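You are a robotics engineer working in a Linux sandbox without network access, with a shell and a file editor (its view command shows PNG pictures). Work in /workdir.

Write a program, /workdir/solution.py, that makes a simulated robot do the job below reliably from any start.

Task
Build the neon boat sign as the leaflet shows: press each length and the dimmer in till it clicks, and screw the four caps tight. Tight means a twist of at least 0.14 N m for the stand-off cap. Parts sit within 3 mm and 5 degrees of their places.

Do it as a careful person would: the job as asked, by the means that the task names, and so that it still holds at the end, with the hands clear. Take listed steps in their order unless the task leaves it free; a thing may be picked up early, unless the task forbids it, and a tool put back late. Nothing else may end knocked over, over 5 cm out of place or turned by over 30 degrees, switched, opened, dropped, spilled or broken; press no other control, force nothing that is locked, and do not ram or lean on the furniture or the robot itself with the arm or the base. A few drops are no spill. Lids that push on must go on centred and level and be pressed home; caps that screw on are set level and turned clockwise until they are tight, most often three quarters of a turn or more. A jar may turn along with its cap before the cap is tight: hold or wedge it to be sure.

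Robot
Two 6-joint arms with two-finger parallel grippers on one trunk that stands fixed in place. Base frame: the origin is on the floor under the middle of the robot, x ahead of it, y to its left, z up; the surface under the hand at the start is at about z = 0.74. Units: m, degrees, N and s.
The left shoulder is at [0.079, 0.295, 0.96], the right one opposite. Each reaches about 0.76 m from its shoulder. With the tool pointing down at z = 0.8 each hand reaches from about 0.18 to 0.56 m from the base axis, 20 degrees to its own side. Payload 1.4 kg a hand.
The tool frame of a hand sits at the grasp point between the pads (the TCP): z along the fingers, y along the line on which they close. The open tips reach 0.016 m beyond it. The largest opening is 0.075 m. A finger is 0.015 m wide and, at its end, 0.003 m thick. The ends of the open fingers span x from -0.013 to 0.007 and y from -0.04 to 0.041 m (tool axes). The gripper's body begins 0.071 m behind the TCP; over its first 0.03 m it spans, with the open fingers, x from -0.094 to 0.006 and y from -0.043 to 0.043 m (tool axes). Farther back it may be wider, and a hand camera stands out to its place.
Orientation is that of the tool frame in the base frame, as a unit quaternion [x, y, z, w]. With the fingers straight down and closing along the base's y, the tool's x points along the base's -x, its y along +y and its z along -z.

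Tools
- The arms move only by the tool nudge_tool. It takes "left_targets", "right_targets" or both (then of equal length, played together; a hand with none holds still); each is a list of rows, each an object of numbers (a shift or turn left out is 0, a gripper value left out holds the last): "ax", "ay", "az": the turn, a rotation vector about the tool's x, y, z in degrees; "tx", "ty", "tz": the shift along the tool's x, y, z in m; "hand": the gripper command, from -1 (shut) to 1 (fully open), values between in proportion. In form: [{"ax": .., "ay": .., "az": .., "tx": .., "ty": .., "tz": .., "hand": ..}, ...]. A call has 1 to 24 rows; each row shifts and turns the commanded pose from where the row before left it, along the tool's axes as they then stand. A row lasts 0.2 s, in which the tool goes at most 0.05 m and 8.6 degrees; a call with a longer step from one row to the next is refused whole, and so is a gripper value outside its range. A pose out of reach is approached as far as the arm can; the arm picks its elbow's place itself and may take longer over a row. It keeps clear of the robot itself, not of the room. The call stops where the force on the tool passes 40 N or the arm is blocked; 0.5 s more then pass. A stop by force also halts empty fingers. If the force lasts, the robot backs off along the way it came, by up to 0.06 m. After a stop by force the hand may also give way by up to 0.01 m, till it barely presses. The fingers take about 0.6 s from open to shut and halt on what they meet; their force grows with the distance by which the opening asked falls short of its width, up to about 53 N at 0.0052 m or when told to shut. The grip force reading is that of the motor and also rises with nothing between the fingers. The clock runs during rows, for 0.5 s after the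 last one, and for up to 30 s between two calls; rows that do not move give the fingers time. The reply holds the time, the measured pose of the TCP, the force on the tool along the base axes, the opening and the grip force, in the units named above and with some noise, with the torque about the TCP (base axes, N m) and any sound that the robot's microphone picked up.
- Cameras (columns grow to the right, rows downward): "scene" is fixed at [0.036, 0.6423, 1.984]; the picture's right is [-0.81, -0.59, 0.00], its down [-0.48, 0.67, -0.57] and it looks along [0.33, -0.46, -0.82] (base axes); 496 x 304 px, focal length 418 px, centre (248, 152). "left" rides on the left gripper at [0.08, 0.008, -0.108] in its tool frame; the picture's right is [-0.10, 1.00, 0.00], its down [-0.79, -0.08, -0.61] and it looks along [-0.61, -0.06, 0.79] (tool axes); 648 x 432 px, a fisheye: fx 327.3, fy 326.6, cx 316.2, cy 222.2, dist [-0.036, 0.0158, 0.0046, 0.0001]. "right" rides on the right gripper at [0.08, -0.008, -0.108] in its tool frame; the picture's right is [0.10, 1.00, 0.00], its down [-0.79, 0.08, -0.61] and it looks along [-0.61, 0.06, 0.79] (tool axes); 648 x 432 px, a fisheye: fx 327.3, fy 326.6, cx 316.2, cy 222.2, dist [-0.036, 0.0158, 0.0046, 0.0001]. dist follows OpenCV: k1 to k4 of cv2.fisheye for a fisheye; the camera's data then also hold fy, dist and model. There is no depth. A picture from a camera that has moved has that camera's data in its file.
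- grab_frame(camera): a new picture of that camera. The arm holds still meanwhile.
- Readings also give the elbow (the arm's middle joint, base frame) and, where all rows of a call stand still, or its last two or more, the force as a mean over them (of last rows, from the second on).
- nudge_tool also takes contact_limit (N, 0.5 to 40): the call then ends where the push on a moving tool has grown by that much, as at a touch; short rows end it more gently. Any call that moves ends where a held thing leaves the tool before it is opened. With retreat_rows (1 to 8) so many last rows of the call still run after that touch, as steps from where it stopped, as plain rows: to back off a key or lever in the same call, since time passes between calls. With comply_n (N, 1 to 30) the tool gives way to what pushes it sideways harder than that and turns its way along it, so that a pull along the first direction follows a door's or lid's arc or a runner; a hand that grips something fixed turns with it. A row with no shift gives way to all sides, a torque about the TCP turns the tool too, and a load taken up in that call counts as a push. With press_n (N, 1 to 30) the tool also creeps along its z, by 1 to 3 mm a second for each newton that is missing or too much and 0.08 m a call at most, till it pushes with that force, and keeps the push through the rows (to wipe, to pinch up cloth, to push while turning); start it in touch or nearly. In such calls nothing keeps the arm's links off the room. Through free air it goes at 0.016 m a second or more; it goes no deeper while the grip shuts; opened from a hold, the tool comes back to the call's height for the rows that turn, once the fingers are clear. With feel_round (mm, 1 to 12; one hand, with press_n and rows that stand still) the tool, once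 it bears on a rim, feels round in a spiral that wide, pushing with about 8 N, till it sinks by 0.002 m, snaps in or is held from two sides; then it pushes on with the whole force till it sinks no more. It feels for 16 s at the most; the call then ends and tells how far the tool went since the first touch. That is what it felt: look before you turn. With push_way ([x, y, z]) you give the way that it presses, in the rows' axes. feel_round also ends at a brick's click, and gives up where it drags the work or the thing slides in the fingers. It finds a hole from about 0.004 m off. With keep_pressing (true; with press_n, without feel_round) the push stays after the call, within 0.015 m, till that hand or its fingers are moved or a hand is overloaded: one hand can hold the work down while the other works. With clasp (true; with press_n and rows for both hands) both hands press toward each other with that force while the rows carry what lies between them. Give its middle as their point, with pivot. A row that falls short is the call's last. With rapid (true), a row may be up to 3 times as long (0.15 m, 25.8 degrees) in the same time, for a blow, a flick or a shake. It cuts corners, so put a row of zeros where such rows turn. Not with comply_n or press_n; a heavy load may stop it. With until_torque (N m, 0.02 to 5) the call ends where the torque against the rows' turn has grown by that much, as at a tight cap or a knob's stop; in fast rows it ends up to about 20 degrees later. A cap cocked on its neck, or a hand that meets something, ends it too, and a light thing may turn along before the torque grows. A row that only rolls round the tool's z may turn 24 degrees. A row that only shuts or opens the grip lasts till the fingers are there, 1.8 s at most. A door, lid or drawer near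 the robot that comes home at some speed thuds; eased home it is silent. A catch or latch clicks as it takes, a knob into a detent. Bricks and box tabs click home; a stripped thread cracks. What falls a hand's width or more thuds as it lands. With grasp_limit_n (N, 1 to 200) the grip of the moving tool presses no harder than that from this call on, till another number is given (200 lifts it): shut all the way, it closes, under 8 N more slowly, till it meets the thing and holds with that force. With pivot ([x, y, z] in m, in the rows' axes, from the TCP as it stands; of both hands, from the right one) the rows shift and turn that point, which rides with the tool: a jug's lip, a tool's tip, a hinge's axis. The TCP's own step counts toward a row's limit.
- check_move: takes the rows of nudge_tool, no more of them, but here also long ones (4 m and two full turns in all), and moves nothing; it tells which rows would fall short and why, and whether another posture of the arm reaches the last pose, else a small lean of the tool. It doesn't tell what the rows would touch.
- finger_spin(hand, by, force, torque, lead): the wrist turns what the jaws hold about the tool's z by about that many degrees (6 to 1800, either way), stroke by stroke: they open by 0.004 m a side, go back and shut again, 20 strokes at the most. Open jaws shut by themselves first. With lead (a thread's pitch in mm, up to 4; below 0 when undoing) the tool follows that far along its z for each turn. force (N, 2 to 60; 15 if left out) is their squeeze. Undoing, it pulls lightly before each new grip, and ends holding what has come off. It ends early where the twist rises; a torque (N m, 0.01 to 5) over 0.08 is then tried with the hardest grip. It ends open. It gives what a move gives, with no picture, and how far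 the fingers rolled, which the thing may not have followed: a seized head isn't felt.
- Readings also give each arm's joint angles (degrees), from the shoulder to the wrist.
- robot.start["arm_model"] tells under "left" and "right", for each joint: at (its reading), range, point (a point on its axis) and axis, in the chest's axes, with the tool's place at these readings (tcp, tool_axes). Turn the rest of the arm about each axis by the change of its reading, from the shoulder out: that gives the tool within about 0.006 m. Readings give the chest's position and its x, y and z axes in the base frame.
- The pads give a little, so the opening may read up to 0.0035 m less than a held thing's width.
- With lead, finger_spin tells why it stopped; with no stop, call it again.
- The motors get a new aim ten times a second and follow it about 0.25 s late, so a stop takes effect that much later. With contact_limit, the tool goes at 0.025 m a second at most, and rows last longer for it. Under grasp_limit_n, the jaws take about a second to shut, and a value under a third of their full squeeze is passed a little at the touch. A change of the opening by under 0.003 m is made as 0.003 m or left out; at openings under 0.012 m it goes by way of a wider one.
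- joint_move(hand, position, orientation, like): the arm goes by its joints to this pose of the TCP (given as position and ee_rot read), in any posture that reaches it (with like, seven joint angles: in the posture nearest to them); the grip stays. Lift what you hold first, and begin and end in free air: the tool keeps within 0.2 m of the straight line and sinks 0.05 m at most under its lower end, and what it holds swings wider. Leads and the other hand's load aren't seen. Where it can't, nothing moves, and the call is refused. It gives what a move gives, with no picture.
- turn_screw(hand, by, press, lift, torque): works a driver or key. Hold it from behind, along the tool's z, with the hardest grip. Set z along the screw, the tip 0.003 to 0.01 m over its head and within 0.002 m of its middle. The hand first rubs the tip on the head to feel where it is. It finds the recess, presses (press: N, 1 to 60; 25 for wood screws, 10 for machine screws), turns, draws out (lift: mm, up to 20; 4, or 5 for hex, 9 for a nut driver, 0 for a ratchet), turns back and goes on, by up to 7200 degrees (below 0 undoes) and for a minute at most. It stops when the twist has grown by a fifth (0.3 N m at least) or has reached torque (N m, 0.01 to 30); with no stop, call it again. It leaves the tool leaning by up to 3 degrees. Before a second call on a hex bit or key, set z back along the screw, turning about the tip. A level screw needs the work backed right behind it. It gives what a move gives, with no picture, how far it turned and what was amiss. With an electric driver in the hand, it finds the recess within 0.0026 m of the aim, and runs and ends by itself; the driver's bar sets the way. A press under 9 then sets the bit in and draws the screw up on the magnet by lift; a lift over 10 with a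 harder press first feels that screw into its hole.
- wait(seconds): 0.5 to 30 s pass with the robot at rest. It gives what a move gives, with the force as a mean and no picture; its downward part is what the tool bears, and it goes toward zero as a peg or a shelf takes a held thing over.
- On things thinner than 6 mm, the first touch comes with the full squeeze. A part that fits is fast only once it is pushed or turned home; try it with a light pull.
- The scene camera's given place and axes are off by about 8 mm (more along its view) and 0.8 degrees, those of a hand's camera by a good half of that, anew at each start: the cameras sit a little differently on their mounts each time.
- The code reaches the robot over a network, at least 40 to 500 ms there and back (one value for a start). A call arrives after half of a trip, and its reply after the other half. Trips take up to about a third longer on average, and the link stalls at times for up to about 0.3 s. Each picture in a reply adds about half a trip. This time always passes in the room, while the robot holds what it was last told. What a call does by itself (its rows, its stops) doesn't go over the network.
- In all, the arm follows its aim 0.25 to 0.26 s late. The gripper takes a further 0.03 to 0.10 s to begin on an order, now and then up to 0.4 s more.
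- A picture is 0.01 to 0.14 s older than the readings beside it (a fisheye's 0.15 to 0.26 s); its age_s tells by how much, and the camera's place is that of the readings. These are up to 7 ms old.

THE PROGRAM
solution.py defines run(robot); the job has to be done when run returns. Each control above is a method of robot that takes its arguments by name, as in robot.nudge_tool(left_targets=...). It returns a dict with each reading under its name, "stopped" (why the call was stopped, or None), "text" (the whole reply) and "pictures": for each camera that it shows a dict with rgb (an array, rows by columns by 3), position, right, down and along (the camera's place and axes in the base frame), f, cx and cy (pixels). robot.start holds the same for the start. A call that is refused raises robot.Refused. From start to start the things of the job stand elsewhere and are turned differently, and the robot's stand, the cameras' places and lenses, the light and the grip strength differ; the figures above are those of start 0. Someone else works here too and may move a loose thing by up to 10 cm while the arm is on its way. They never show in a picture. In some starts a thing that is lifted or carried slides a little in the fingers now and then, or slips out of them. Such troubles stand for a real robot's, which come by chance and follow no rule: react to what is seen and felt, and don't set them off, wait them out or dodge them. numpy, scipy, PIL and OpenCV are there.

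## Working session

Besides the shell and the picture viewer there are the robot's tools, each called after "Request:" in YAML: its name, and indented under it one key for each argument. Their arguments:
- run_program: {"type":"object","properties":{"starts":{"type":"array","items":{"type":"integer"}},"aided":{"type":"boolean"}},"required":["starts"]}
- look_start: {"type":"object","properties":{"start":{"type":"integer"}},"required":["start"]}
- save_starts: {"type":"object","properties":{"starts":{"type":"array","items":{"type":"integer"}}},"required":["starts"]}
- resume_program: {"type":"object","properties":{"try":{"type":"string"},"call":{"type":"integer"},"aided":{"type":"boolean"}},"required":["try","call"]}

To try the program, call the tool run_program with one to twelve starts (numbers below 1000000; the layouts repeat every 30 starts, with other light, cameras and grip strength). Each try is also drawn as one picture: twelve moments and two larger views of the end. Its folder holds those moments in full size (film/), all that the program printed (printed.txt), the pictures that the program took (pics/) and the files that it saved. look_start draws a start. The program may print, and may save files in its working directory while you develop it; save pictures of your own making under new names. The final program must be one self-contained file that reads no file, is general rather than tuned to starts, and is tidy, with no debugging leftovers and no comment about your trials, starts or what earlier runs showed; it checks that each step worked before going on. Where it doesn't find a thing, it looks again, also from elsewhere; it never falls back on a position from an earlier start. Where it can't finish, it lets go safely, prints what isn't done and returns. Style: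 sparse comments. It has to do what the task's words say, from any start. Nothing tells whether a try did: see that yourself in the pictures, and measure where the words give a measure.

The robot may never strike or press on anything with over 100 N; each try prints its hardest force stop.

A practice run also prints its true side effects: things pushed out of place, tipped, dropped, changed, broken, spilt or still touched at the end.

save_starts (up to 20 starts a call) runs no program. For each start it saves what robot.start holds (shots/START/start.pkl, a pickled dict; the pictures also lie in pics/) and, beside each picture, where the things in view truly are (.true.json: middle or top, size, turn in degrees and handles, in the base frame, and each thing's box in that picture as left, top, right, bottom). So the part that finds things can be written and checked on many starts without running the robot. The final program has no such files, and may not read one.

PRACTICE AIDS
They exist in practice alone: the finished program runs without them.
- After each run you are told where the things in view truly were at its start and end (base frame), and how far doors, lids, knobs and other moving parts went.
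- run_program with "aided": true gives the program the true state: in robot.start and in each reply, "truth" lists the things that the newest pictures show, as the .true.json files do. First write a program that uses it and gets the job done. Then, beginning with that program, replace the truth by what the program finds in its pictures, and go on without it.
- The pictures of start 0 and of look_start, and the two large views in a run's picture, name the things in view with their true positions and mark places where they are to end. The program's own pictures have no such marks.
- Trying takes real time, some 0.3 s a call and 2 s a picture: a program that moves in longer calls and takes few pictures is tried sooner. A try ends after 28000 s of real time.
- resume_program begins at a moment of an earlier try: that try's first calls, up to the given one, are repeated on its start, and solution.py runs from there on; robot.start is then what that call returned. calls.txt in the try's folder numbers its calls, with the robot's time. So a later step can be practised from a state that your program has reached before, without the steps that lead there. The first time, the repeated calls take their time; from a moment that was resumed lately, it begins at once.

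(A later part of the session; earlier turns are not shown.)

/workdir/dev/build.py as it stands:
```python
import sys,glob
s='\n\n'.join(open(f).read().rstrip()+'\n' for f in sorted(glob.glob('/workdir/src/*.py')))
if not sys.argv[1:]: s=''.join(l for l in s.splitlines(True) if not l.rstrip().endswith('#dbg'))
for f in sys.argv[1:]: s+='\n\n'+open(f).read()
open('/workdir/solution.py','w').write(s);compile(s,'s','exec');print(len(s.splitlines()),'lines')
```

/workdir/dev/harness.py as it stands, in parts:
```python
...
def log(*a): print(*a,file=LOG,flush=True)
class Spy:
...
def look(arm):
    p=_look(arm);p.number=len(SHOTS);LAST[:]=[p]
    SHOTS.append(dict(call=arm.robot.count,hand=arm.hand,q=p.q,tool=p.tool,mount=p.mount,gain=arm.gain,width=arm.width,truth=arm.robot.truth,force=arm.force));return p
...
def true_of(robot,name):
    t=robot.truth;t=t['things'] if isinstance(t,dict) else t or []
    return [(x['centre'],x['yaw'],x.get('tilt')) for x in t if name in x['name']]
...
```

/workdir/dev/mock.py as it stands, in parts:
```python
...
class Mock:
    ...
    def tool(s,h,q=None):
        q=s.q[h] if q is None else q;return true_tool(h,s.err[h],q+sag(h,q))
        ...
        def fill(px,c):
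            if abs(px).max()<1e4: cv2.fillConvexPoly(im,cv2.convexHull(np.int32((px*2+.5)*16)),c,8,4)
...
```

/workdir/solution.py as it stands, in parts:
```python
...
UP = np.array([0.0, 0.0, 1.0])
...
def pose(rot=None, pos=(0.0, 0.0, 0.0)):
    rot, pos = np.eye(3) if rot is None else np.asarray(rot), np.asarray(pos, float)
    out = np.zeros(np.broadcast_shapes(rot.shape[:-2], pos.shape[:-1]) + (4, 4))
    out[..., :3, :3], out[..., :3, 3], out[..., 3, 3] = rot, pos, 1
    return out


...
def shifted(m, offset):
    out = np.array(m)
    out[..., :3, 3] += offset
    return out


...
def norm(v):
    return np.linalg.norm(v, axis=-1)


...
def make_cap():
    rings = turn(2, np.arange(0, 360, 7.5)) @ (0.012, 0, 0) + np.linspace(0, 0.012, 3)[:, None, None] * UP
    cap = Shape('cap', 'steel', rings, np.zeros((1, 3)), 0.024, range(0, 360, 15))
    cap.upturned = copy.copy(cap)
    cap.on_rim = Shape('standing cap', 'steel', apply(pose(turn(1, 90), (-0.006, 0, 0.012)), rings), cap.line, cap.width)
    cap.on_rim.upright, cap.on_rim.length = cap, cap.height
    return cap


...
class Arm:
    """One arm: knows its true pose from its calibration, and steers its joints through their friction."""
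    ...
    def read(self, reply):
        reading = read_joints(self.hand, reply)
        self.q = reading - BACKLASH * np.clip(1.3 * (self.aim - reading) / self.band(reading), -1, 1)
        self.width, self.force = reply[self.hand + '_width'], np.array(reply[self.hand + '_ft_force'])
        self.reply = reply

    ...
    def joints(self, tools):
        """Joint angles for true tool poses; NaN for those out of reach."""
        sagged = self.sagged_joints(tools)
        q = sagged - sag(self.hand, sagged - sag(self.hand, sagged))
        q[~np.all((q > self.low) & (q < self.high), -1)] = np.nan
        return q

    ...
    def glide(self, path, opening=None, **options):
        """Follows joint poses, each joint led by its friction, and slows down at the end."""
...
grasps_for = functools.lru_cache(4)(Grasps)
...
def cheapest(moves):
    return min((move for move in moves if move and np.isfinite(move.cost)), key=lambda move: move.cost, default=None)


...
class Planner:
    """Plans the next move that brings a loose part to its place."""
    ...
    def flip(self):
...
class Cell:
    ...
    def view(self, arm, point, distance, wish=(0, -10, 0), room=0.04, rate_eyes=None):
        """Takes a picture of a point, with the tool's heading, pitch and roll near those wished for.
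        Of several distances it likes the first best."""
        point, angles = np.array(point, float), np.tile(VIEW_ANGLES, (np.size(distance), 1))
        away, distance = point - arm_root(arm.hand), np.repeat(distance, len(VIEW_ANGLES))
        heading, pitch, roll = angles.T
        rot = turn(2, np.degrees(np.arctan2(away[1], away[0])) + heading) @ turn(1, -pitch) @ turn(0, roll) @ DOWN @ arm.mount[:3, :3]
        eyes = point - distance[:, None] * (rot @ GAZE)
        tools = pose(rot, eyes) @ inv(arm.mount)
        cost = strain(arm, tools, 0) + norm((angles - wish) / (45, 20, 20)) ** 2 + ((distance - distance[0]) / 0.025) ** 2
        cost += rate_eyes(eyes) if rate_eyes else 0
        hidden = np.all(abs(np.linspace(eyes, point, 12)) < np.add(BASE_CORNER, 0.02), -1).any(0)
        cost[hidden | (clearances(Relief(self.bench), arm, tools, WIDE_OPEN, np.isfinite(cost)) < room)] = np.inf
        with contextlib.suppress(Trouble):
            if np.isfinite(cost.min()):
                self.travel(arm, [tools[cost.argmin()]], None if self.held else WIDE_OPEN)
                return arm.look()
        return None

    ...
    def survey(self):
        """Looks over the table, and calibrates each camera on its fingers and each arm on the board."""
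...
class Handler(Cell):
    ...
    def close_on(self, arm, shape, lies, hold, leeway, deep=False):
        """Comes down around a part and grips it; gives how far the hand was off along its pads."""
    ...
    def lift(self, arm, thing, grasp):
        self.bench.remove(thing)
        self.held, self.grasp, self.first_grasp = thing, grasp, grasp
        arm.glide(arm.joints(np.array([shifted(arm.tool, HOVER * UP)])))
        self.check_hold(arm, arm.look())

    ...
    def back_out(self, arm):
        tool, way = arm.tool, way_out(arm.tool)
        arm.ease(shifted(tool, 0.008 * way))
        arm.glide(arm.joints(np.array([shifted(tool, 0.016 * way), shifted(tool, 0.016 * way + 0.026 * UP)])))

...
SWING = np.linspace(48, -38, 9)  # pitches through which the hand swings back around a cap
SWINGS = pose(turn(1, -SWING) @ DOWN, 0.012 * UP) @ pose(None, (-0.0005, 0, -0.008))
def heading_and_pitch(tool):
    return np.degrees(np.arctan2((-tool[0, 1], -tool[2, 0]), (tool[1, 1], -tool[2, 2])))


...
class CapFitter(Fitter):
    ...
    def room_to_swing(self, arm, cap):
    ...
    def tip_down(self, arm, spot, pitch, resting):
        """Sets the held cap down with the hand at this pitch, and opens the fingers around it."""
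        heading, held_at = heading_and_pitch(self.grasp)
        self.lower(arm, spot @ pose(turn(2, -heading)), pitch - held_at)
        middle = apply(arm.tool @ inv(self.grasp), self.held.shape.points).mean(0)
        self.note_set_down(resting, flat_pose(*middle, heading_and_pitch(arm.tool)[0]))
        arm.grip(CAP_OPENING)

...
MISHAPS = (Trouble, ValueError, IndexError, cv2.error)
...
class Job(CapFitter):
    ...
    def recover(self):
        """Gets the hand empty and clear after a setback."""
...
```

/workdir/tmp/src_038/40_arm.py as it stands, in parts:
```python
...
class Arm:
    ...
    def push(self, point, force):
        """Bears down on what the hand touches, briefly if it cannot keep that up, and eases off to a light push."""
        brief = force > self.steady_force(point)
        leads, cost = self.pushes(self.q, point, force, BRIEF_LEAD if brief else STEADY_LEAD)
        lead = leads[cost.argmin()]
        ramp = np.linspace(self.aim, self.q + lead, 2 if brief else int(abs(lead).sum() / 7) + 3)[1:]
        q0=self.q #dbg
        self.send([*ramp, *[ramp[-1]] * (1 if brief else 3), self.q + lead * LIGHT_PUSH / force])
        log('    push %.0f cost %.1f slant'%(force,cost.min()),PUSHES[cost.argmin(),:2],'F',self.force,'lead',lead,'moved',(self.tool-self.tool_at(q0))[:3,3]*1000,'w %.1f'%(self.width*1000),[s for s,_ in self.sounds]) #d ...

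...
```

```bash
cd /workdir; cmp solution.py tmp/solution_038.py && echo same; ls -ld --time-style=full-iso runs/* | tail -32; cmp tmp/mock5.txt tmp/mock5b.txt; tail -3 tmp/mock5b.txt
```

```text
same
drwxr-xr-x 4 agent agent 4096 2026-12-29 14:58:36.238623889 +0000 runs/035_start104
drwxr-xr-x 4 agent agent 4096 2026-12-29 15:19:30.882567544 +0000 runs/035_start105
drwxr-xr-x 4 agent agent 4096 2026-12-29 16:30:44.694375612 +0000 runs/035_start106
drwxr-xr-x 4 agent agent 4096 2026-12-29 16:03:18.002449563 +0000 runs/035_start107
drwxr-xr-x 4 agent agent 4096 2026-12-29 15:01:51.754615108 +0000 runs/035_start108
drwxr-xr-x 4 agent agent 4096 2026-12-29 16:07:02.146439497 +0000 runs/035_start109
drwxr-xr-x 4 agent agent 4096 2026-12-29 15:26:36.066548449 +0000 runs/035_start110
drwxr-xr-x 4 agent agent 4096 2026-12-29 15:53:25.502476171 +0000 runs/035_start111
drwxr-xr-x 4 agent agent 4096 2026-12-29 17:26:30.334225363 +0000 runs/036_start101
drwxr-xr-x 4 agent agent 4096 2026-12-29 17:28:49.022219135 +0000 runs/036_start108
drwxr-xr-x 4 agent agent 4096 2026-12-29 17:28:40.446219520 +0000 runs/036_start110
drwxr-xr-x 4 agent agent 4096 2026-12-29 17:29:24.930217522 +0000 runs/036_start32
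drwxr-xr-x 4 agent agent 4096 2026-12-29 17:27:58.922221384 +0000 runs/036_start33
drwxr-xr-x 4 agent agent 4096 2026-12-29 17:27:24.046222951 +0000 runs/036_start36
drwxr-xr-x 4 agent agent 4096 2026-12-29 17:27:50.490221763 +0000 runs/036_start40
drwxr-xr-x 4 agent agent 4096 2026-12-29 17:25:55.642226921 +0000 runs/036_start42
drwxr-xr-x 4 agent agent 4096 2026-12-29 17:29:30.866217255 +0000 runs/036_start48
drwxr-xr-x 4 agent agent 4096 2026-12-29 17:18:04.370248085 +0000 runs/036_start51
drwxr-xr-x 4 agent agent 4096 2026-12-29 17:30:27.346214719 +0000 runs/036_start53
drwxr-xr-x 4 agent agent 4096 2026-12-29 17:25:05.158229188 +0000 runs/036_start55
drwxr-xr-x 4 agent agent 4096 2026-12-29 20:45:58.509687885 +0000 runs/037_start112
drwxr-xr-x 4 agent agent 4096 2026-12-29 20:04:44.253799001 +0000 runs/037_start113
drwxr-xr-x 4 agent agent 4096 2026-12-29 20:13:05.997776469 +0000 runs/037_start114
drwxr-xr-x 4 agent agent 4096 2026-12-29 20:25:19.849743512 +0000 runs/037_start115
drwxr-xr-x 4 agent agent 4096 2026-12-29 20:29:08.437733247 +0000 runs/037_start116
drwxr-xr-x 4 agent agent 4096 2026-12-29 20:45:21.941689528 +0000 runs/037_start117
drwxr-xr-x 4 agent agent 4096 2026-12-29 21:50:07.021515053 +0000 runs/037_start118
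drwxr-xr-x 4 agent agent 4096 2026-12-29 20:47:55.605682627 +0000 runs/037_start119
drwxr-xr-x 4 agent agent 4096 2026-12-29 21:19:16.205598171 +0000 runs/037_start120
drwxr-xr-x 4 agent agent 4096 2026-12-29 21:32:48.925561673 +0000 runs/037_start121
drwxr-xr-x 4 agent agent 4096 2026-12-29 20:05:50.545796024 +0000 runs/037_start122
drwxr-xr-x 4 agent agent 4096 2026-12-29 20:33:46.253720770 +0000 runs/037_start131
tmp/mock5.txt tmp/mock5b.txt differ: byte 1934, line 42
Stopped: the time is up
Not done: dimmer, cap, cap
t 4011 cpu 300 fixed 14 MB 270
```

```bash
cd /workdir; diff tmp/mock5.txt tmp/mock5b.txt
cat > dev/x18.py <<'EOF'
class Enough(Exception): pass
FORCE=[False]
_picks=Planner.picks.func
def picks(pl):
    out=_picks(pl)
    if FORCE[0] and pl.thing.shape.name=='standing cap':
        g=grasps_for(pl.thing.shape,True);out=[np.where(g.sites[:,1]!=0,c,np.inf) for c in out]
    return out
Planner.picks=functools.cached_property(picks);Planner.picks.__set_name__(Planner,'picks')
_choices=Job.choices
Job.choices=lambda job,places:[p for p in _choices(job,places) if not any(p[0] is t or norm((p[0].pose-t.pose)[:2,3])<.01 for t in job.others)]
def near_truth(spy,at):
    c=true_of(spy,'cap')
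    return min(c,key=lambda x:norm(np.array(x[0][:2])-at[:2]),default=None)
_take=Job.take
def take(job,move):
    log('XTAKE',move.kind,move.thing.shape.name,'cost %.1f'%move.cost,'hold at',move.hold[:3,3]*1000,'heading, pitch',heading_and_pitch(move.hold),'t',job.robot.time,'truth',near_truth(job.robot,move.thing.pose[:3,3]))
    if move.kind=='seat': raise Enough
    _take(job,move);log('XHELD width %.4f'%move.arm.width,near_truth(job.robot,move.arm.tool[:3,3]))
Job.take=take
_put=Job.put
def put(job,arm,spot):
    _put(job,arm,spot);FORCE[0]=False;arm.look();log('XPUT',spot[:3,3],near_truth(job.robot,spot[:3,3]))
Job.put=put
_adv=Job.advance
def advance(job,places):
    job.steps+=1
    if job.robot.time>job.t0+130 or job.steps>5: raise Enough
    try: _adv(job,places)
    except MISHAPS as e: log('XTROUBLE',repr(e));raise
Job.advance=advance
def search(job,places): log('XSEARCH');raise Enough
Job.search=search
@guarded
def run(robot):
    spy=Spy(robot);job=Job(spy);job.others=[];job.steps=0;job.survey();log('XSURVEY',spy.time)
    places=[p for p in job.bench.places if p.shape.name=='cap'];cap=places[0].shape;arms=list(job.arms.values())
    caps=[t for t in job.bench.things if t.shape.upright is cap]
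    for move in sorted(filter(None,(cheapest([Planner(job.bench,arms,t,places[0]).flip()]) for t in caps)),key=lambda m:m.cost):
        try:
            job.take(move);arm,thing=move.arm,job.held
            spot,held_at=job.room_to_swing(arm,cap),heading_and_pitch(job.grasp)[1]
            if held_at>SWING[-1]+10:
                resting=thing.shape;job.tip_down(arm,spot,held_at,resting)
                arm.glide(arm.joints(shifted(thing.pose@SWINGS[SWING<held_at],0.004*UP)))
                job.lift(arm,thing,SWINGS[-1]@job.close_on(arm,resting,thing.pose,SWINGS[-1],0.008))
            job.tip_down(arm,spot,SWING[0],cap.on_rim);job.back_out(arm);break
        except MISHAPS as e: log('XSETUP',repr(e));job.recover()
    job.others=[t for t in job.bench.things if t.shape.upright is cap and t is not thing]
    arm.look();log('XSTOOD',thing.pose[:3,3],near_truth(spy,thing.pose[:3,3]),'t',spy.time)
    FORCE[0]=True;job.t0=spy.time
    with contextlib.suppress(Enough): job.fill(places[:1])
    log('XEND',spy.time)
    print(''.join(l for l in open('log.txt') if l.startswith('X')))
EOF
python3 dev/build.py dev/harness.py dev/x18.py && cp solution.py tmp/x18_full.py
grep -n "solution" dev/mock.py | head -5
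cd /workdir && timeout 100 python3 dev/mock.py 5 2>&1 | tail -25
cp tmp/solution_038.py solution.py
```

```text
42c42
< t 4011 cpu 182 fixed 14 MB 271
---
> t 4011 cpu 300 fixed 14 MB 270
2787 lines
118:    import types;sol=types.ModuleType('sol');sys.modules['sol']=sol;exec(compile(open(os.environ.get('SOL','/workdir/solution.py')).read(),'sol.py','exec'),sol.__dict__)
Traceback (most recent call last):
  File "sol.py", line 2720, in run
  File "sol.py", line 2783, in run
UnboundLocalError: cannot access local variable 'arm' where it is not associated with a value

t 87 cpu 13 fixed 0 MB 234
```

```bash
cd /workdir; find . -name log.txt -mmin -5 | xargs -I{} sh -c 'echo {}; grep -v "  #" {} | tail -12'; sed -n '112,135p' dev/mock.py
```

```text
./tmp/m5/log.txt
mount left 307 0.7752525252525253 [0.24 0.68 0.27 0.13 0.15 0.24] [ 0.54  0.42  2.18  0.56 -0.21  0.09]
mount right 319 0.8055555555555556 [0.23 0.65 0.26 0.13 0.14 0.23] [-0.33  0.19  2.09  0.4   0.14 -0.01]
XSURVEY 87.00000000000043
Traceback (most recent call last):
  File "sol.py", line 2720, in run
  File "sol.py", line 2783, in run
UnboundLocalError: cannot access local variable 'arm' where it is not associated with a value

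            for idx in ([0,1,2,5,4],[2,3,6,5]): fill(P.pixels(P.tool,c[idx]),(25,25,28))
        shot['rgb']=cv2.resize(im,None,fx=.5,fy=.5,interpolation=cv2.INTER_AREA);s.t+=.4;s.n=getattr(s,'n',0)+1
        if os.environ.get('PICS'): cv2.imwrite('mock%03d.png'%(s.n-1),shot['rgb'][...,::-1])
        r=s.reply();r['pictures']={camera:shot};return r
if __name__=='__main__':
    os.makedirs('/workdir/tmp/m'+sys.argv[1],exist_ok=True);os.chdir('/workdir/tmp/m'+sys.argv[1]);m=Mock(int(sys.argv[1]),float(sys.argv[2]) if sys.argv[2:] else 0)
    import types;sol=types.ModuleType('sol');sys.modules['sol']=sol;exec(compile(open(os.environ.get('SOL','/workdir/solution.py')).read(),'sol.py','exec'),sol.__dict__)
    t0=_t.time();sol.run(m);print('t %.0f cpu %.0f fixed %d MB %d'%(m.t,_t.time()-t0,len(m.fixed),__import__('resource').getrusage(0).ru_maxrss/1000))
```

```bash
cd /workdir; cat > tmp/x18_dbg.py <<'EOF'
@guarded
def run(robot):
    spy=Spy(robot);job=Job(spy);job.others=[];job.survey()
    places=[p for p in job.bench.places if p.shape.name=='cap'];cap=places[0].shape;arms=list(job.arms.values())
    print([(t.shape.name,t.pose[:2,3].round(2),t.shape.upright is cap) for t in job.bench.things])
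    for t in job.bench.things:
        if t.shape.upright is cap:
            m=Planner(job.bench,arms,t,places[0]).flip();print(t.shape.name,t.shape is cap,m and m.cost)
EOF
cat tmp/x18_full.py tmp/x18_dbg.py > tmp/x18_d.py; SOL=/workdir/tmp/x18_d.py timeout 100 python3 dev/mock.py 5 2>&1 | tail; grep -n "cap" dev/mock.py | head
```

```text
[('long gleam', array([0.23, 0.45]), False), ('short gleam', array([0.45, 0.5 ]), False), ('jib', array([0.64, 0.37]), False), ('pennant', array([0.38, 0.49]), False), ('mast', array([0.31, 0.28]), False), ('hull', array([0.25, 0.27]), False), ('deck line', array([0.42, 0.23]), False), ('mainsail', array([0.53, 0.17]), False), ('gull', array([ 0.26, -0.53]), False), ('horizon', array([ 0.4 , -0.39]), False), ('gull', array([ 0.57, -0.49]), False), ('sun', array([ 0.46, -0.51]), False), ('wave', array([ 0.32, -0.33]), False), ('wave', array([ 0.23, -0.34]), False)]
t 87 cpu 11 fixed 0 MB 235
25:                for a in p.shape.turns if t.shape.name!='cap' else [yaw_of(inv(s.board@p.seat)@frame)]:
51:            if s.on and s.on[1] is not None and F[2]>20 and s.on[0] not in s.fixed and s.on[0].shape.name!='cap': s.fixed.append(s.on[0]);s.text+='heard: snap'
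83:                s.free='until_torque' in k or any(v[0].shape.name=='cap' and id(v[0]) in s.turned for v in s.held.values())
108:                for pair in zip(r,r[1:]): fill(np.concatenate(pair),(115,118,116) if t.shape.name=='cap' else RGB[t.shape.colour])
109:                if t.shape.name=='cap': fill(r[-1],RGB['steel'])
```

```bash
cd /workdir; for s in 1 2; do (SOL=/workdir/tmp/x18_full.py timeout 70 python3 dev/mock.py $s > tmp/x18_m$s.txt 2>&1 &) ; done; sleep 1; while pgrep -f "mock.py [12]" >/dev/null; do sleep 2; done; tail -n 16 tmp/x18_m1.txt tmp/x18_m2.txt | cut -c1-220
```

```text
==> tmp/x18_m1.txt <==
Traceback (most recent call last):
  File "sol.py", line 2720, in run
  File "sol.py", line 2783, in run
UnboundLocalError: cannot access local variable 'arm' where it is not associated with a value

t 89 cpu 13 fixed 0 MB 234

==> tmp/x18_m2.txt <==
Traceback (most recent call last):
  File "sol.py", line 2720, in run
  File "sol.py", line 2783, in run
UnboundLocalError: cannot access local variable 'arm' where it is not associated with a value

t 86 cpu 13 fixed 0 MB 235
```

```bash
cd /workdir; python3 - <<'EOF'
s=open('dev/x18.py').read()
s=s.replace("def search(job,places): log","_search=Job.search\ndef search(job,places): log")
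s=s.replace("    caps=[t for t in job.bench.things if t.shape.upright is cap]\n","    if not any(t.shape.upright is cap for t in job.bench.things): log('XNOCAPS');job.misses=[];job.last_seen=np.array([.4,0,0]);_search(job,places)\n    caps=[t for t in job.bench.things if t.shape.upright is cap]\n")
open('dev/x18.py','w').write(s)
EOF
python3 dev/build.py dev/harness.py dev/x18.py && cp solution.py tmp/x18_full.py; cp tmp/solution_038.py solution.py
for s in 1 2; do (SOL=/workdir/tmp/x18_full.py timeout 60 python3 dev/mock.py $s > tmp/x18_m$s.txt 2>&1 &) ; done; sleep 1; while pgrep -f "mock.py [12]" >/dev/null; do sleep 2; done; tail -n 16 tmp/x18_m1.txt tmp/x18_m2.txt | cut -c1-220
```

```text
2789 lines
==> tmp/x18_m1.txt <==
Setback: the cap rests on another side than expected
XSURVEY 89.00000000000044
XNOCAPS
XTAKE flip cap cost 2.5 hold at [-0.51  0.22 18.5 ] heading, pitch [-24.  -0.] t 195.39999999999827 truth None
XHELD width 0.0237 None
XSTOOD [ 0.22 -0.55  0.74] None t 232.9999999999973
XTAKE carry standing cap cost 2.7 hold at [-0.    5.45 18.5 ] heading, pitch [90. -0.] t 232.9999999999973 truth None
XTROUBLE Trouble('the cap rests on another side than expected')
XTAKE seat cap cost 0.6 hold at [-0.37 -0.41 18.5 ] heading, pitch [48. -0.] t 237.59999999999712 truth None
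XEND 237.59999999999712

t 238 cpu 25 fixed 0 MB 267

==> tmp/x18_m2.txt <==
Traceback (most recent call last):
  File "sol.py", line 2720, in run
  File "sol.py", line 2772, in run
  File "sol.py", line 2551, in search
sol.Lost: no cap can be found within reach

t 454 cpu 37 fixed 0 MB 234
```

```bash
cd /workdir; cat >> dev/x18.py <<'EOF'
_look2=Arm.look
def look2(arm):
    if arm.robot.time>330 or time.time()>STOP_AT: raise Enough
    return _look2(arm)
Arm.look=look2
EOF
echo "STOP_AT=$(date -u -d '22:42' +%s)" >> dev/x18.py
python3 dev/build.py dev/harness.py dev/x18.py; ls runs/036_start51
nohup sh -c 'while [ $(ls /workdir/runs/038_*/printed.txt 2>/dev/null | wc -l) -lt 4 ] && [ $(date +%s) -lt $(date -u -d 23:00 +%s) ]; do sleep 5; done; sleep 60; [ -e /workdir/tmp/no_restore ] || cp /workdir/tmp/solution_038.py /workdir/solution.py' >/dev/null 2>&1 &
```

```text
2795 lines
calls.pkl
calls.txt
film
film.png
log.txt
pics
printed.txt
solution.py
start.pkl
```

Request:
run_program:
  starts: [100,103,113,122]
  aided: true

```text
start 100: the program ran to its end; ended at 162 s after 104 calls; force stops 0; side effects: none; picture: runs/038_start100/film.png
truly, at the start (base frame, m): sign backboard middle [0.487, -0.135, 0.758], turned -89.0 degrees; neon wave middle [0.285, -0.404, 0.748], turned -86.0 degrees; neon wave middle [0.684, -0.569, 0.748], turned 27.0 degrees; neon hull middle [0.294, 0.05, 0.748], turned -86.0 degrees; neon deck line middle [0.477, 0.347, 0.746], turned -34.0 degrees; neon mast middle [0.388, 0.132, 0.748], turned -3.0 degrees; neon pennant middle [0.284, 0.347, 0.746], turned 118.0 degrees; neon mainsail middle [0.699, 0.147, 0.748], turned -143.0 degrees; neon jib middle [0.504, 0.168, 0.748], turned -70.0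 degrees; neon sun middle [0.388, -0.612, 0.748], turned -120.0 degrees; neon horizon middle [0.495, -0.418, 0.746], turned 72.0 degrees; long neon gleam middle [0.721, 0.263, 0.746], turned -25.0 degrees; short neon gleam middle [0.387, 0.253, 0.746], turned -83.0 degrees; neon gull middle [0.568, -0.59, 0.748], turned -150.0 degrees; neon gull middle [0.42, -0.47, 0.748], turned 68.0 degrees; dimmer middle [0.356, 0.392, 0.75], turned 75.0 degrees
truly, at the end (base frame, m): sign backboard middle [0.487, -0.135, 0.758], turned -89.0 degrees; neon wave middle [0.285, -0.404, 0.748], turned -86.0 degrees; neon wave middle [0.684, -0.569, 0.748], turned 27.0 degrees; neon hull middle [0.294, 0.05, 0.748], turned -86.0 degrees; neon deck line middle [0.477, 0.347, 0.746], turned -34.0 degrees; neon mast middle [0.388, 0.132, 0.748], turned -3.0 degrees; neon pennant middle [0.284, 0.347, 0.746], turned 118.0 degrees; neon mainsail middle [0.699, 0.147, 0.748], turned -143.0 degrees; neon jib middle [0.504, 0.168, 0.748], turned -70.0 degrees; neon sun middle [0.388, -0.612, 0.748], turned -120.0 degrees; neon horizon middle [0.495, -0.418, 0.746], turned 72.0 degrees; long neon gleam middle [0.721, 0.263, 0.746], turned -25.0 degrees; short neon gleam middle [0.387, 0.253, 0.746], turned -83.0 degrees; neon gull middle [0.568, -0.59, 0.748], turned -150.0 degrees; neon gull middle [0.42, -0.47, 0.748], turned 68.0 degrees; dimmer middle [0.356, 0.392, 0.75], turned 75.0 degrees
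XSURVEY 77.7
XTAKE flip cap cost 2.5 hold at [-0.55  0.   18.5 ] heading, pitch [-0. -0.] t 77.7 truth None
XHELD width 0.0238 None
XSTOOD [ 0.32 -0.55  0.74] None t 120.1
XTAKE carry standing cap cost 2.6 hold at [-0.    5.45 18.5 ] heading, pitch [90. -0.] t 120.1 truth None
XHELD width 0.0125 None
XPUT [ 0.32 -0.55  0.74] None
XTAKE flip standing cap cost 2.8 hold at [-0.55  0.   18.5 ] heading, pitch [-0. -0.] t 141.5 truth None
XHELD width 0.0238 None
XTAKE seat cap cost 0.0 hold at [-0.69 -2.12 19.4 ] heading, pitch [72. 12.] t 162.3 truth None
XEND 162.3

start 103: the program ran to its end; ended at 254 s after 148 calls; force stops 0; side effects: none; picture: runs/038_start103/film.png
truly, at the start (base frame, m): sign backboard middle [0.495, -0.05, 0.758], turned -90.0 degrees; neon wave middle [0.346, -0.316, 0.748], turned -95.0 degrees; neon wave middle [0.392, -0.362, 0.748], turned -91.0 degrees; neon hull middle [0.312, 0.249, 0.748], turned -116.0 degrees; neon deck line middle [0.465, 0.206, 0.748], turned -121.0 degrees; neon mast middle [0.406, 0.226, 0.748], turned -3.0 degrees; neon pennant middle [0.383, 0.398, 0.746], turned 30.0 degrees; neon mainsail middle [0.585, 0.186, 0.748], turned -94.0 degrees; neon jib middle [0.5, 0.412, 0.748], turned 161.0 degrees; neon sun middle [0.635, -0.372, 0.748], turned 177.0 degrees; neon horizon middle [0.441, -0.337, 0.748], turned -82.0 degrees; long neon gleam middle [0.678, 0.344, 0.746], turned -168.0 degrees; short neon gleam middle [0.319, 0.101, 0.746], turned -140.0 degrees; neon gull middle [0.608, -0.274, 0.748], turned -9.0 degrees; neon gull middle [0.531, -0.418, 0.748], turned 129.0 degrees; dimmer middle [0.554, 0.267, 0.75], turned 46.0 degrees
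truly, at the end (base frame, m): sign backboard middle [0.495, -0.05, 0.758], turned -90.0 degrees; neon wave middle [0.346, -0.316, 0.748], turned -95.0 degrees; neon wave middle [0.392, -0.362, 0.748], turned -91.0 degrees; neon hull middle [0.312, 0.249, 0.748], turned -116.0 degrees; neon deck line middle [0.465, 0.206, 0.748], turned -121.0 degrees; neon mast middle [0.406, 0.226, 0.748], turned -3.0 degrees; neon pennant middle [0.383, 0.398, 0.746], turned 30.0 degrees; neon mainsail middle [0.585, 0.186, 0.748], turned -94.0 degrees; neon jib middle [0.5, 0.412, 0.748], turned 161.0 degrees; neon sun middle [0.635, -0.372, 0.748], turned 177.0 degrees; neon horizon middle [0.441, -0.337, 0.748], turned -82.0 degrees; long neon gleam middle [0.678, 0.344, 0.746], turned -168.0 degrees; short neon gleam middle [0.319, 0.101, 0.746], turned -140.0 degrees; neon gull middle [0.608, -0.274, 0.748], turned -9.0 degrees; neon gull middle [0.531, -0.418, 0.748], turned 129.0 degrees; dimmer middle [0.554, 0.267, 0.75], turned 46.0 degrees
XSURVEY 90.0
XTAKE flip cap cost 2.5 hold at [-2.03  0.91 19.4 ] heading, pitch [-24.  12.] t 90.0 truth None
XHELD width 0.0240 ([0.698, -0.315, 0.746], 90.0, 0)
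XSETUP Trouble('stopped in row 5 (right hand): the held thing left the tool; the commanded pose is now the measured one')
XTAKE flip cap cost 2.8 hold at [-3.99  0.85 19.56] heading, pitch [-12.  24.] t 129.3 truth None
XHELD width 0.0238 ([0.698, -0.315, 0.746], 90.0, 0)
XSETUP Trouble('something is in the way of the cap')
XPUT [ 0.37 -0.55  0.74] None
XTAKE flip cap cost 2.9 hold at [-4.33  1.93 19.44] heading, pitch [-24.  28.] t 161.2 truth None
XHELD width 0.0236 ([0.698, -0.315, 0.746], 90.0, 0)
XSTOOD [ 0.34 -0.65  0.74] None t 204.3
XTAKE carry standing cap cost 3.0 hold at [ 0.   -5.45 18.5 ] heading, pitch [-90.  -0.] t 204.3 truth None
XHELD width 0.0124 ([0.698, -0.315, 0.746], 90.0, 0)
XPUT [ 0.37 -0.48  0.74] None
XTAKE flip standing cap cost 2.9 hold at [ 0.55 -0.   18.5 ] heading, pitch [180.  -0.] t 227.4 truth None
XHELD width 0.0236 None
XTAKE seat cap cost 0.0 hold at [-0.23  2.21 19.4 ] heading, pitch [-84.  12.] t 253.8 truth None
XEND 253.8

start 113: the program ran to its end; ended at 197 s after 115 calls; force stops 0; side effects: none; picture: runs/038_start113/film.png
truly, at the start (base frame, m): sign backboard middle [0.396, -0.002, 0.758], turned -91.0 degrees; neon wave middle [0.216, -0.169, 0.748], turned -93.0 degrees; neon wave middle [0.311, -0.291, 0.748], turned -88.0 degrees; neon hull middle [0.299, 0.319, 0.748], turned -88.0 degrees; neon deck line middle [0.348, 0.293, 0.748], turned -90.0 degrees; neon mast middle [0.529, 0.4, 0.746], turned -3.0 degrees; neon pennant middle [0.236, 0.258, 0.746], turned -175.0 degrees; neon mainsail middle [0.442, 0.299, 0.748], turned -95.0 degrees; neon jib middle [0.241, 0.501, 0.748], turned -12.0 degrees; neon sun middle [0.257, -0.536, 0.748], turned 62.0 degrees; neon horizon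 middle [0.545, -0.332, 0.746], turned -39.0 degrees; long neon gleam middle [0.45, 0.419, 0.746], turned -63.0 degrees; short neon gleam middle [0.552, 0.527, 0.746], turned 19.0 degrees; neon gull middle [0.216, -0.409, 0.748], turned 159.0 degrees; neon gull middle [0.42, -0.296, 0.748], turned 33.0 degrees; dimmer middle [0.232, 0.392, 0.75], turned -167.0 degrees
truly, at the end (base frame, m): sign backboard middle [0.396, -0.002, 0.758], turned -91.0 degrees; neon wave middle [0.311, -0.291, 0.748], turned -88.0 degrees; neon hull middle [0.299, 0.319, 0.748], turned -88.0 degrees; neon deck line middle [0.348, 0.293, 0.748], turned -90.0 degrees; neon mast middle [0.529, 0.4, 0.746], turned -3.0 degrees; neon pennant middle [0.236, 0.258, 0.746], turned -175.0 degrees; neon mainsail middle [0.442, 0.299, 0.748], turned -95.0 degrees; neon jib middle [0.241, 0.501, 0.748], turned -12.0 degrees; neon sun middle [0.257, -0.536, 0.748], turned 62.0 degrees; neon horizon middle [0.545, -0.332, 0.746], turned -39.0 degrees; long neon gleam middle [0.45, 0.419, 0.746], turned -63.0 degrees; short neon gleam middle [0.552, 0.527, 0.746], turned 19.0 degrees; neon gull middle [0.216, -0.409, 0.748], turned 159.0 degrees; neon gull middle [0.42, -0.296, 0.748], turned 33.0 degrees; dimmer middle [0.232, 0.392, 0.75], turned -167.0 degrees; stand-off cap middle [0.592, -0.47, 0.746], turned 171.0 degrees
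XSURVEY 89.0
XTAKE flip cap cost 2.5 hold at [-0.54 -0.12 18.5 ] heading, pitch [12. -0.] t 89.0 truth None
XSETUP Trouble('stopped in row 5 (right hand): the held thing left the tool; the commanded pose is now the measured one')
XTAKE flip cap cost 2.5 hold at [-0.51  0.22 18.5 ] heading, pitch [-24.  -0.] t 107.1 truth ([0.592, -0.47, 0.746], 171.0, 0)
XHELD width 0.0234 ([0.592, -0.47, 0.746], 171.0, 0)
XSTOOD [ 0.37 -0.43  0.74] ([0.592, -0.47, 0.746], 171.0, 0) t 145.2
XTAKE carry standing cap cost 2.6 hold at [-0.    5.45 18.5 ] heading, pitch [90. -0.] t 145.2 truth ([0.592, -0.47, 0.746], 171.0, 0)
XHELD width 0.0125 ([0.592, -0.47, 0.746], 171.0, 0)
XPUT [ 0.39 -0.43  0.74] ([0.592, -0.47, 0.746], 171.0, 0)
XTAKE flip standing cap cost 2.9 hold at [ 0.55 -0.   18.5 ] heading, pitch [180.  -0.] t 169.3 truth ([0.592, -0.47, 0.746], 171.0, 0)
XHELD width 0.0241 None
XTAKE seat cap cost 0.1 hold at [-0.69 -2.12 19.4 ] heading, pitch [72. 12.] t 196.7 truth ([0.592, -0.47, 0.746], 171.0, 0)
XEND 196.7

start 122: the program ran to its end; ended at 166 s after 107 calls; force stops 0; side effects: none; picture: runs/038_start122/film.png
truly, at the start (base frame, m): sign backboard middle [0.394, -0.061, 0.758], turned -97.0 degrees; neon wave middle [0.265, -0.332, 0.748], turned -85.0 degrees; neon wave middle [0.303, -0.433, 0.748], turned -6.0 degrees; neon hull middle [0.223, 0.265, 0.748], turned -121.0 degrees; neon deck line middle [0.619, 0.309, 0.746], turned 92.0 degrees; neon mast middle [0.319, 0.245, 0.748], turned 5.0 degrees; neon pennant middle [0.345, 0.435, 0.746], turned 99.0 degrees; neon mainsail middle [0.416, 0.206, 0.748], turned -82.0 degrees; neon jib middle [0.427, 0.309, 0.748], turned -97.0 degrees; neon sun middle [0.506, -0.613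, 0.748], turned -46.0 degrees; neon horizon middle [0.384, -0.354, 0.746], turned 26.0 degrees; long neon gleam middle [0.513, 0.312, 0.746], turned -78.0 degrees; short neon gleam middle [0.501, 0.416, 0.746], turned 54.0 degrees; neon gull middle [0.385, -0.543, 0.748], turned 1.0 degrees; neon gull middle [0.306, -0.55, 0.748], turned -57.0 degrees; dimmer middle [0.27, 0.451, 0.75], turned -162.0 degrees
truly, at the end (base frame, m): sign backboard middle [0.394, -0.061, 0.758], turned -97.0 degrees; neon wave middle [0.265, -0.332, 0.748], turned -85.0 degrees; neon wave middle [0.303, -0.433, 0.748], turned -6.0 degrees; neon hull middle [0.223, 0.265, 0.748], turned -121.0 degrees; neon deck line middle [0.619, 0.309, 0.746], turned 92.0 degrees; neon mast middle [0.319, 0.245, 0.748], turned 5.0 degrees; neon pennant middle [0.345, 0.435, 0.746], turned 99.0 degrees; neon mainsail middle [0.416, 0.206, 0.748], turned -82.0 degrees; neon jib middle [0.427, 0.309, 0.748], turned -97.0 degrees; neon sun middle [0.506, -0.613, 0.748], turned -46.0 degrees; neon horizon middle [0.384, -0.354, 0.746], turned 26.0 degrees; long neon gleam middle [0.513, 0.312, 0.746], turned -78.0 degrees; short neon gleam middle [0.501, 0.416, 0.746], turned 54.0 degrees; neon gull middle [0.385, -0.543, 0.748], turned 1.0 degrees; neon gull middle [0.306, -0.55, 0.748], turned -57.0 degrees; dimmer middle [0.27, 0.451, 0.75], turned -162.0 degrees
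XSURVEY 78.1
XTAKE flip cap cost 2.5 hold at [-0.51  0.22 18.5 ] heading, pitch [-24.  -0.] t 78.1 truth None
XHELD width 0.0235 None
XSTOOD [ 0.23 -0.63  0.74] None t 120.9
XTAKE carry standing cap cost 2.7 hold at [ 0.   -5.45 18.5 ] heading, pitch [-90.  -0.] t 120.9 truth None
XHELD width 0.0126 None
XPUT [ 0.25 -0.6   0.74] None
XTAKE flip standing cap cost 2.9 hold at [ 0.55 -0.   18.5 ] heading, pitch [180.  -0.] t 142.3 truth None
XHELD width 0.0235 None
XTAKE seat cap cost 0.1 hold at [-0.17  0.53 18.5 ] heading, pitch [-72.  -0.] t 166.4 truth None
XEND 166.4
```

```bash
cd /workdir; touch tmp/no_restore; cp tmp/solution_038.py solution.py; ls -ld --time-style=full-iso runs/038*; for s in 103 113; do echo == $s; grep -v '^mount' runs/038_start$s/log.txt | cut -c1-260 | sed -n '1,60p'; done
```

```text
drwxr-xr-x 4 agent agent 4096 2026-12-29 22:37:05.885388461 +0000 runs/038_start100
drwxr-xr-x 4 agent agent 4096 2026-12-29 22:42:27.037374038 +0000 runs/038_start103
drwxr-xr-x 4 agent agent 4096 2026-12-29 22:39:10.073382884 +0000 runs/038_start113
drwxr-xr-x 4 agent agent 4096 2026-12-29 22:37:22.041387735 +0000 runs/038_start122
== 103
XSURVEY 90.0
XTAKE flip cap cost 2.5 hold at [-2.03  0.91 19.4 ] heading, pitch [-24.  12.] t 90.0 truth None
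  overlook slant 35 tilt 0 back 0.09 cost 0.0
  ways [18.8]
  spot 24 cap 44 0.92 sd 1.7 [-0.93 -0.46  0.45  0.01  0.    0.  ]
  close 41 0.85 [-0.6   0.03 -0.04 -0.04 -0.04  0.  ] open 0.045 z 0.4
  grip miss [-0.74  1.28 -2.23  0.27  0.35  0.2 ]
  hold 26 w 24.0 18 0.62 0.62 doubt 198 182 [ 3.03 -1.16  3.7  -0.18 -0.    0.13]
XHELD width 0.0240 ([0.698, -0.315, 0.746], 90.0, 0)
  swing at [ 0.34 -0.6 ] 30 cost 0.9
  hold 27 w 24.0 28 0.97 0.97 doubt 41 25 [ 3.07 -1.08  3.66 -0.03 -0.21 -0.18]
  put miss [ 2.52 -0.45  0.8  -0.51  0.08  0.62] F [0.1 1.3 6.3]
  grip miss [-0.88  0.23 -0.16 -1.47  0.91  0.09]
  #71 nudge_tool: stopped in row 5 (right hand): the held thing left the tool; the commanded pose is now the measured one
XSETUP Trouble('stopped in row 5 (right hand): the held thing left the tool; the commanded pose is now the measured one')
XTAKE flip cap cost 2.8 hold at [-3.99  0.85 19.56] heading, pitch [-12.  24.] t 129.3 truth None
  overlook slant 40 tilt 8 back 0.09 cost 0.5
  ways [39.5]
  spot 28 cap 39 0.81 sd 1.9 [ 0.37  0.26  0.25  0.01 -0.02 -0.  ]
  close 39 0.81 [-1.13  0.51 -0.69  0.02 -0.06  0.  ] open 0.045 z -0.4
  grip miss [-1.18  0.28 -0.69  0.37  0.16  0.09]
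  hold 30 w 23.8 28 1.00 1.00 doubt 18 5 [ 2.27 -0.27  3.77  0.14 -0.5   0.03]
XHELD width 0.0238 ([0.698, -0.315, 0.746], 90.0, 0)
  swing at [ 0.34 -0.58] 30 cost 1.2
  hold 31 w 23.8 18 0.64 0.68 doubt 180 150 [ 2.24 -0.12  3.81 -0.15  0.05 -0.03]
  put miss [ 3.39  1.55 -9.94  0.17  0.59  0.59] F [-5.7  5.  14.2]
XSETUP Trouble('something is in the way of the cap')
  hold 32 w 23.8 17 0.61 0.64 doubt 191 166 [ 2.23 -0.17  3.85 -0.31 -0.07 -0.06]
  put miss [ 1.96 -1.63  1.6  -0.31 -0.21  0.11] F [-2.2  0.3  8. ]
XPUT [ 0.37 -0.55  0.74] None
XTAKE flip cap cost 2.9 hold at [-4.33  1.93 19.44] heading, pitch [-24.  28.] t 161.2 truth None
  overlook slant 44 tilt 8 back 0.09 cost 1.4
  ways [23.0]
  spot 34 cap 43 0.90 sd 2.2 [-1.17 -0.54  0.1  -0.01 -0.03 -0.  ]
  close 37 0.77 [-0.03  0.29 -1.12 -0.07 -0.1   0.  ] open 0.045 z -1.0
  grip miss [ 3.43 -2.44  2.91 -0.1  -1.15 -0.18]
  hold 36 w 23.6 33 1.00 1.00 doubt 14 5 [-1.45  0.97 -3.26  0.21 -0.45  0.34]
XHELD width 0.0236 ([0.698, -0.315, 0.746], 90.0, 0)
  swing at [ 0.34 -0.65] 30 cost 3.0
  hold 37 w 23.6 28 0.90 0.84 doubt 56 57 [-1.45  1.04 -3.2   0.13  0.05  0.23]
  put miss [ 2.75 -0.9   3.03 -0.4   0.39  0.04] F [-0.2 -0.2  5.1]
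  grip miss [-0.32  1.08 -1.39 -1.23  0.83  0.05]
  hold 38 w 23.8 25 0.89 0.89 doubt 47 33 [-3.75 -0.16 -0.34 -0.   -0.2  -0.06]
  hold 39 w 23.8 23 0.82 0.82 doubt 85 80 [-3.44  0.17  0.55  0.01 -0.01 -0.09]
  put miss [ 0.43 -0.6   3.01 -0.69  1.92  0.23] F [0.  3.1 3.6]
XSTOOD [ 0.34 -0.65  0.74] None t 204.3
MOVE standing cap right cost 3.0 carry [ 0.37 -0.48] from [ 0.34 -0.65  0.74] to [ 0.16 -0.12] hold [ 0.   -5.45 18.5 ] tilt 0 t 204.3 call 119
XTAKE carry standing cap cost 3.0 hold at [ 0.   -5.45 18.5 ] heading, pitch [-90.  -0.] t 204.3 truth None
  overlook slant 23 tilt 0 back 0.09 cost 0.2
  ways [146.5, 19.6]
  spot 41 standing cap 42 0.93 sd 1.0 [ 0.45  8.7   1.38 -0.02  0.01 -0.62]
  close 32 0.71 [-0.11  1.82 -0.26 -0.03  0.02  0.46] open 0.033 z 1.1
  grip miss [-0.69  0.83  0.79  0.1  -0.    0.46]
  hold 43 w 12.4 7 0.64 1.00 doubt 82 4 [-0.63 -1.45  2.56  1.08  0.01  0.24]
  SLID [-0.86 -1.72  2.95  1.2   3.49  0.05]
XHELD width 0.0124 ([0.698, -0.315, 0.746], 90.0, 0)
  hold 44 w 12.4 6 0.75 0.75 doubt 31 35 [-0.18 -0.18  0.26  0.14  0.08  0.16]
  put miss [ 2.81 -2.04 -0.86  0.15 -0.82 -0.27] F [-1.8  1.2  8.2]
XPUT [ 0.37 -0.48  0.74] None
MOVE standing cap right cost 2.9 flip None from [ 0.36 -0.48  0.74] to [ 0.16 -0.12] hold [ 0.55 -0.   18.5 ] tilt 0 t 227.4 call 134
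== 113
XSURVEY 89.0
XTAKE flip cap cost 2.5 hold at [-0.54 -0.12 18.5 ] heading, pitch [12. -0.] t 89.0 truth None
  overlook slant 22 tilt 0 back 0.09 cost 0.0
  ways [39.7]
  spot 24 cap 39 0.81 sd 1.0 [-1.25 -0.57  0.45  0.01 -0.01 -0.  ]
  close 32 0.67 [ 0.32  0.24  0.55  0.05  0.01 -0.  ] open 0.037000000000000005 z 1.0
  grip miss [-0.37  0.26 -0.67 -0.06  0.54  0.6 ]
  #59 nudge_tool: stopped in row 5 (right hand): the held thing left the tool; the commanded pose is now the measured one
XSETUP Trouble('stopped in row 5 (right hand): the held thing left the tool; the commanded pose is now the measured one')
XTAKE flip cap cost 2.5 hold at [-0.51  0.22 18.5 ] heading, pitch [-24.  -0.] t 107.1 truth ([0.592, -0.47, 0.746], 171.0, 0)
  overlook slant 22 tilt 0 back 0.09 cost 0.0
  ways [32.4]
  spot 26 cap 40 0.83 sd 1.0 [ 0.36  0.86  0.64  0.01 -0.   -0.  ]
  close 32 0.67 [-1.06  0.72  1.3  -0.    0.    0.  ] open 0.045 z 1.9
  grip miss [-1.03  0.47 -1.26 -0.49  0.43  0.23]
  hold 28 w 23.4 23 0.82 0.86 doubt 84 66 [ 0.94 -0.24  0.28  0.02  0.11  0.01]
XHELD width 0.0234 ([0.592, -0.47, 0.746], 171.0, 0)
  swing at [ 0.37 -0.43] -90 cost 0.7
  hold 29 w 23.4 22 0.79 0.79 doubt 101 99 [ 0.83 -0.3   0.3  -0.01  0.06 -0.02]
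  put miss [ 2.01 -0.18 -1.52 -0.05 -0.16  0.1 ] F [-2.   0.4  7.5]
  grip miss [-0.5   0.79 -0.64  0.14  0.12  0.02]
  hold 30 w 23.8 27 0.93 0.97 doubt 58 46 [ 1.12  0.65 -0.57  0.09  0.33  0.15]
  hold 31 w 23.8 23 0.79 0.79 doubt 108 104 [ 1.46  0.33  0.1   0.16 -0.07  0.05]
  put miss [ 2.45  2.29  1.27  1.99 -0.43  0.1 ] F [-1.4  1.   7.7]
XSTOOD [ 0.37 -0.43  0.74] ([0.592, -0.47, 0.746], 171.0, 0) t 145.2
MOVE standing cap right cost 2.6 carry [ 0.39 -0.43] from [ 0.37 -0.43  0.74] to [ 0.16 -0.12] hold [-0.    5.45 18.5 ] tilt 0 t 145.2 call 84
XTAKE carry standing cap cost 2.6 hold at [-0.    5.45 18.5 ] heading, pitch [90. -0.] t 145.2 truth ([0.592, -0.47, 0.746], 171.0, 0)
  overlook slant 22 tilt 0 back 0.09 cost 0.0
  ways [149.9, 21.6]
  spot 33 standing cap 38 0.84 sd 1.1 [0.03 3.52 1.34 0.01 0.01 1.43]
  close 31 0.69 [ 0.61 -1.95  0.72  0.02  0.01  0.51] open 0.033 z 2.1
  grip miss [ 0.45  0.15  0.56 -0.29 -0.24  0.23]
  hold 35 w 12.5 8 0.67 1.00 doubt 67 12 [ 0.28  0.97  1.7  -0.59 -0.14  0.01]
  SLID [ 0.82  1.27  1.49 -1.34 -5.59 -1.22]
XHELD width 0.0125 ([0.592, -0.47, 0.746], 171.0, 0)
  hold 36 w 12.5 9 1.00 1.00 doubt 7 5 [ 0.01  0.19 -0.01 -0.1   0.1  -0.13]
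  put miss [ 0.62 -0.76 -3.   -0.26  0.04 -0.35] F [-3.4  2.1 10. ]
XPUT [ 0.39 -0.43  0.74] ([0.592, -0.47, 0.746], 171.0, 0)
MOVE standing cap right cost 2.9 flip None from [ 0.39 -0.43  0.74] to [ 0.16 -0.12] hold [ 0.55 -0.   18.5 ] tilt 0 t 169.3 call 100
XTAKE flip standing cap cost 2.9 hold at [ 0.55 -0.   18.5 ] heading, pitch [180.  -0.] t 169.3 truth ([0.592, -0.47, 0.746], 171.0, 0)
  overlook slant 22 tilt 0 back 0.09 cost 0.2
  ways [66.4, 66.1]
  spot 38 standing cap 29 0.64 sd 1.1 [-1.22  0.74  0.54 -0.   -0.01  0.1 ]
  close 29 0.64 [ 1.17  0.92  1.42 -0.01 -0.01  0.35] open 0.045 z 2.0
  grip miss [ 1.55 -0.99  0.36  0.2  -0.33 -0.11]
  hold 40 w 24.1 27 0.96 1.00 doubt 10 8 [-0.65 -0.07  0.16  0.    0.31  0.52]
XHELD width 0.0241 None
  swing at [ 0.39 -0.41] -90 cost 0.7
  hold 41 w 24.1 4 0.15 0.27 doubt 359 311 [-1.04  0.19  0.88 -0.08 -0.31  0.18]
  SLID [-1.63  1.17  1.55 -0.83  2.47  0.06]
  put miss [ 5.42 -1.3  -0.04  0.51 -0.66 -0.52] F [-3.7  2.5  8.1]
MOVE cap right cost 0.1 seat None from [ 0.39 -0.41  0.74] to [ 0.16 -0.12] hold [-0.69 -2.12 19.4 ] tilt 12 t 196.7 call 115
XTAKE seat cap cost 0.1 hold at [-0.69 -2.12 19.4 ] heading, pitch [72. 12.] t 196.7 truth ([0.592, -0.47, 0.746], 171.0, 0)
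XEND 196.7
```

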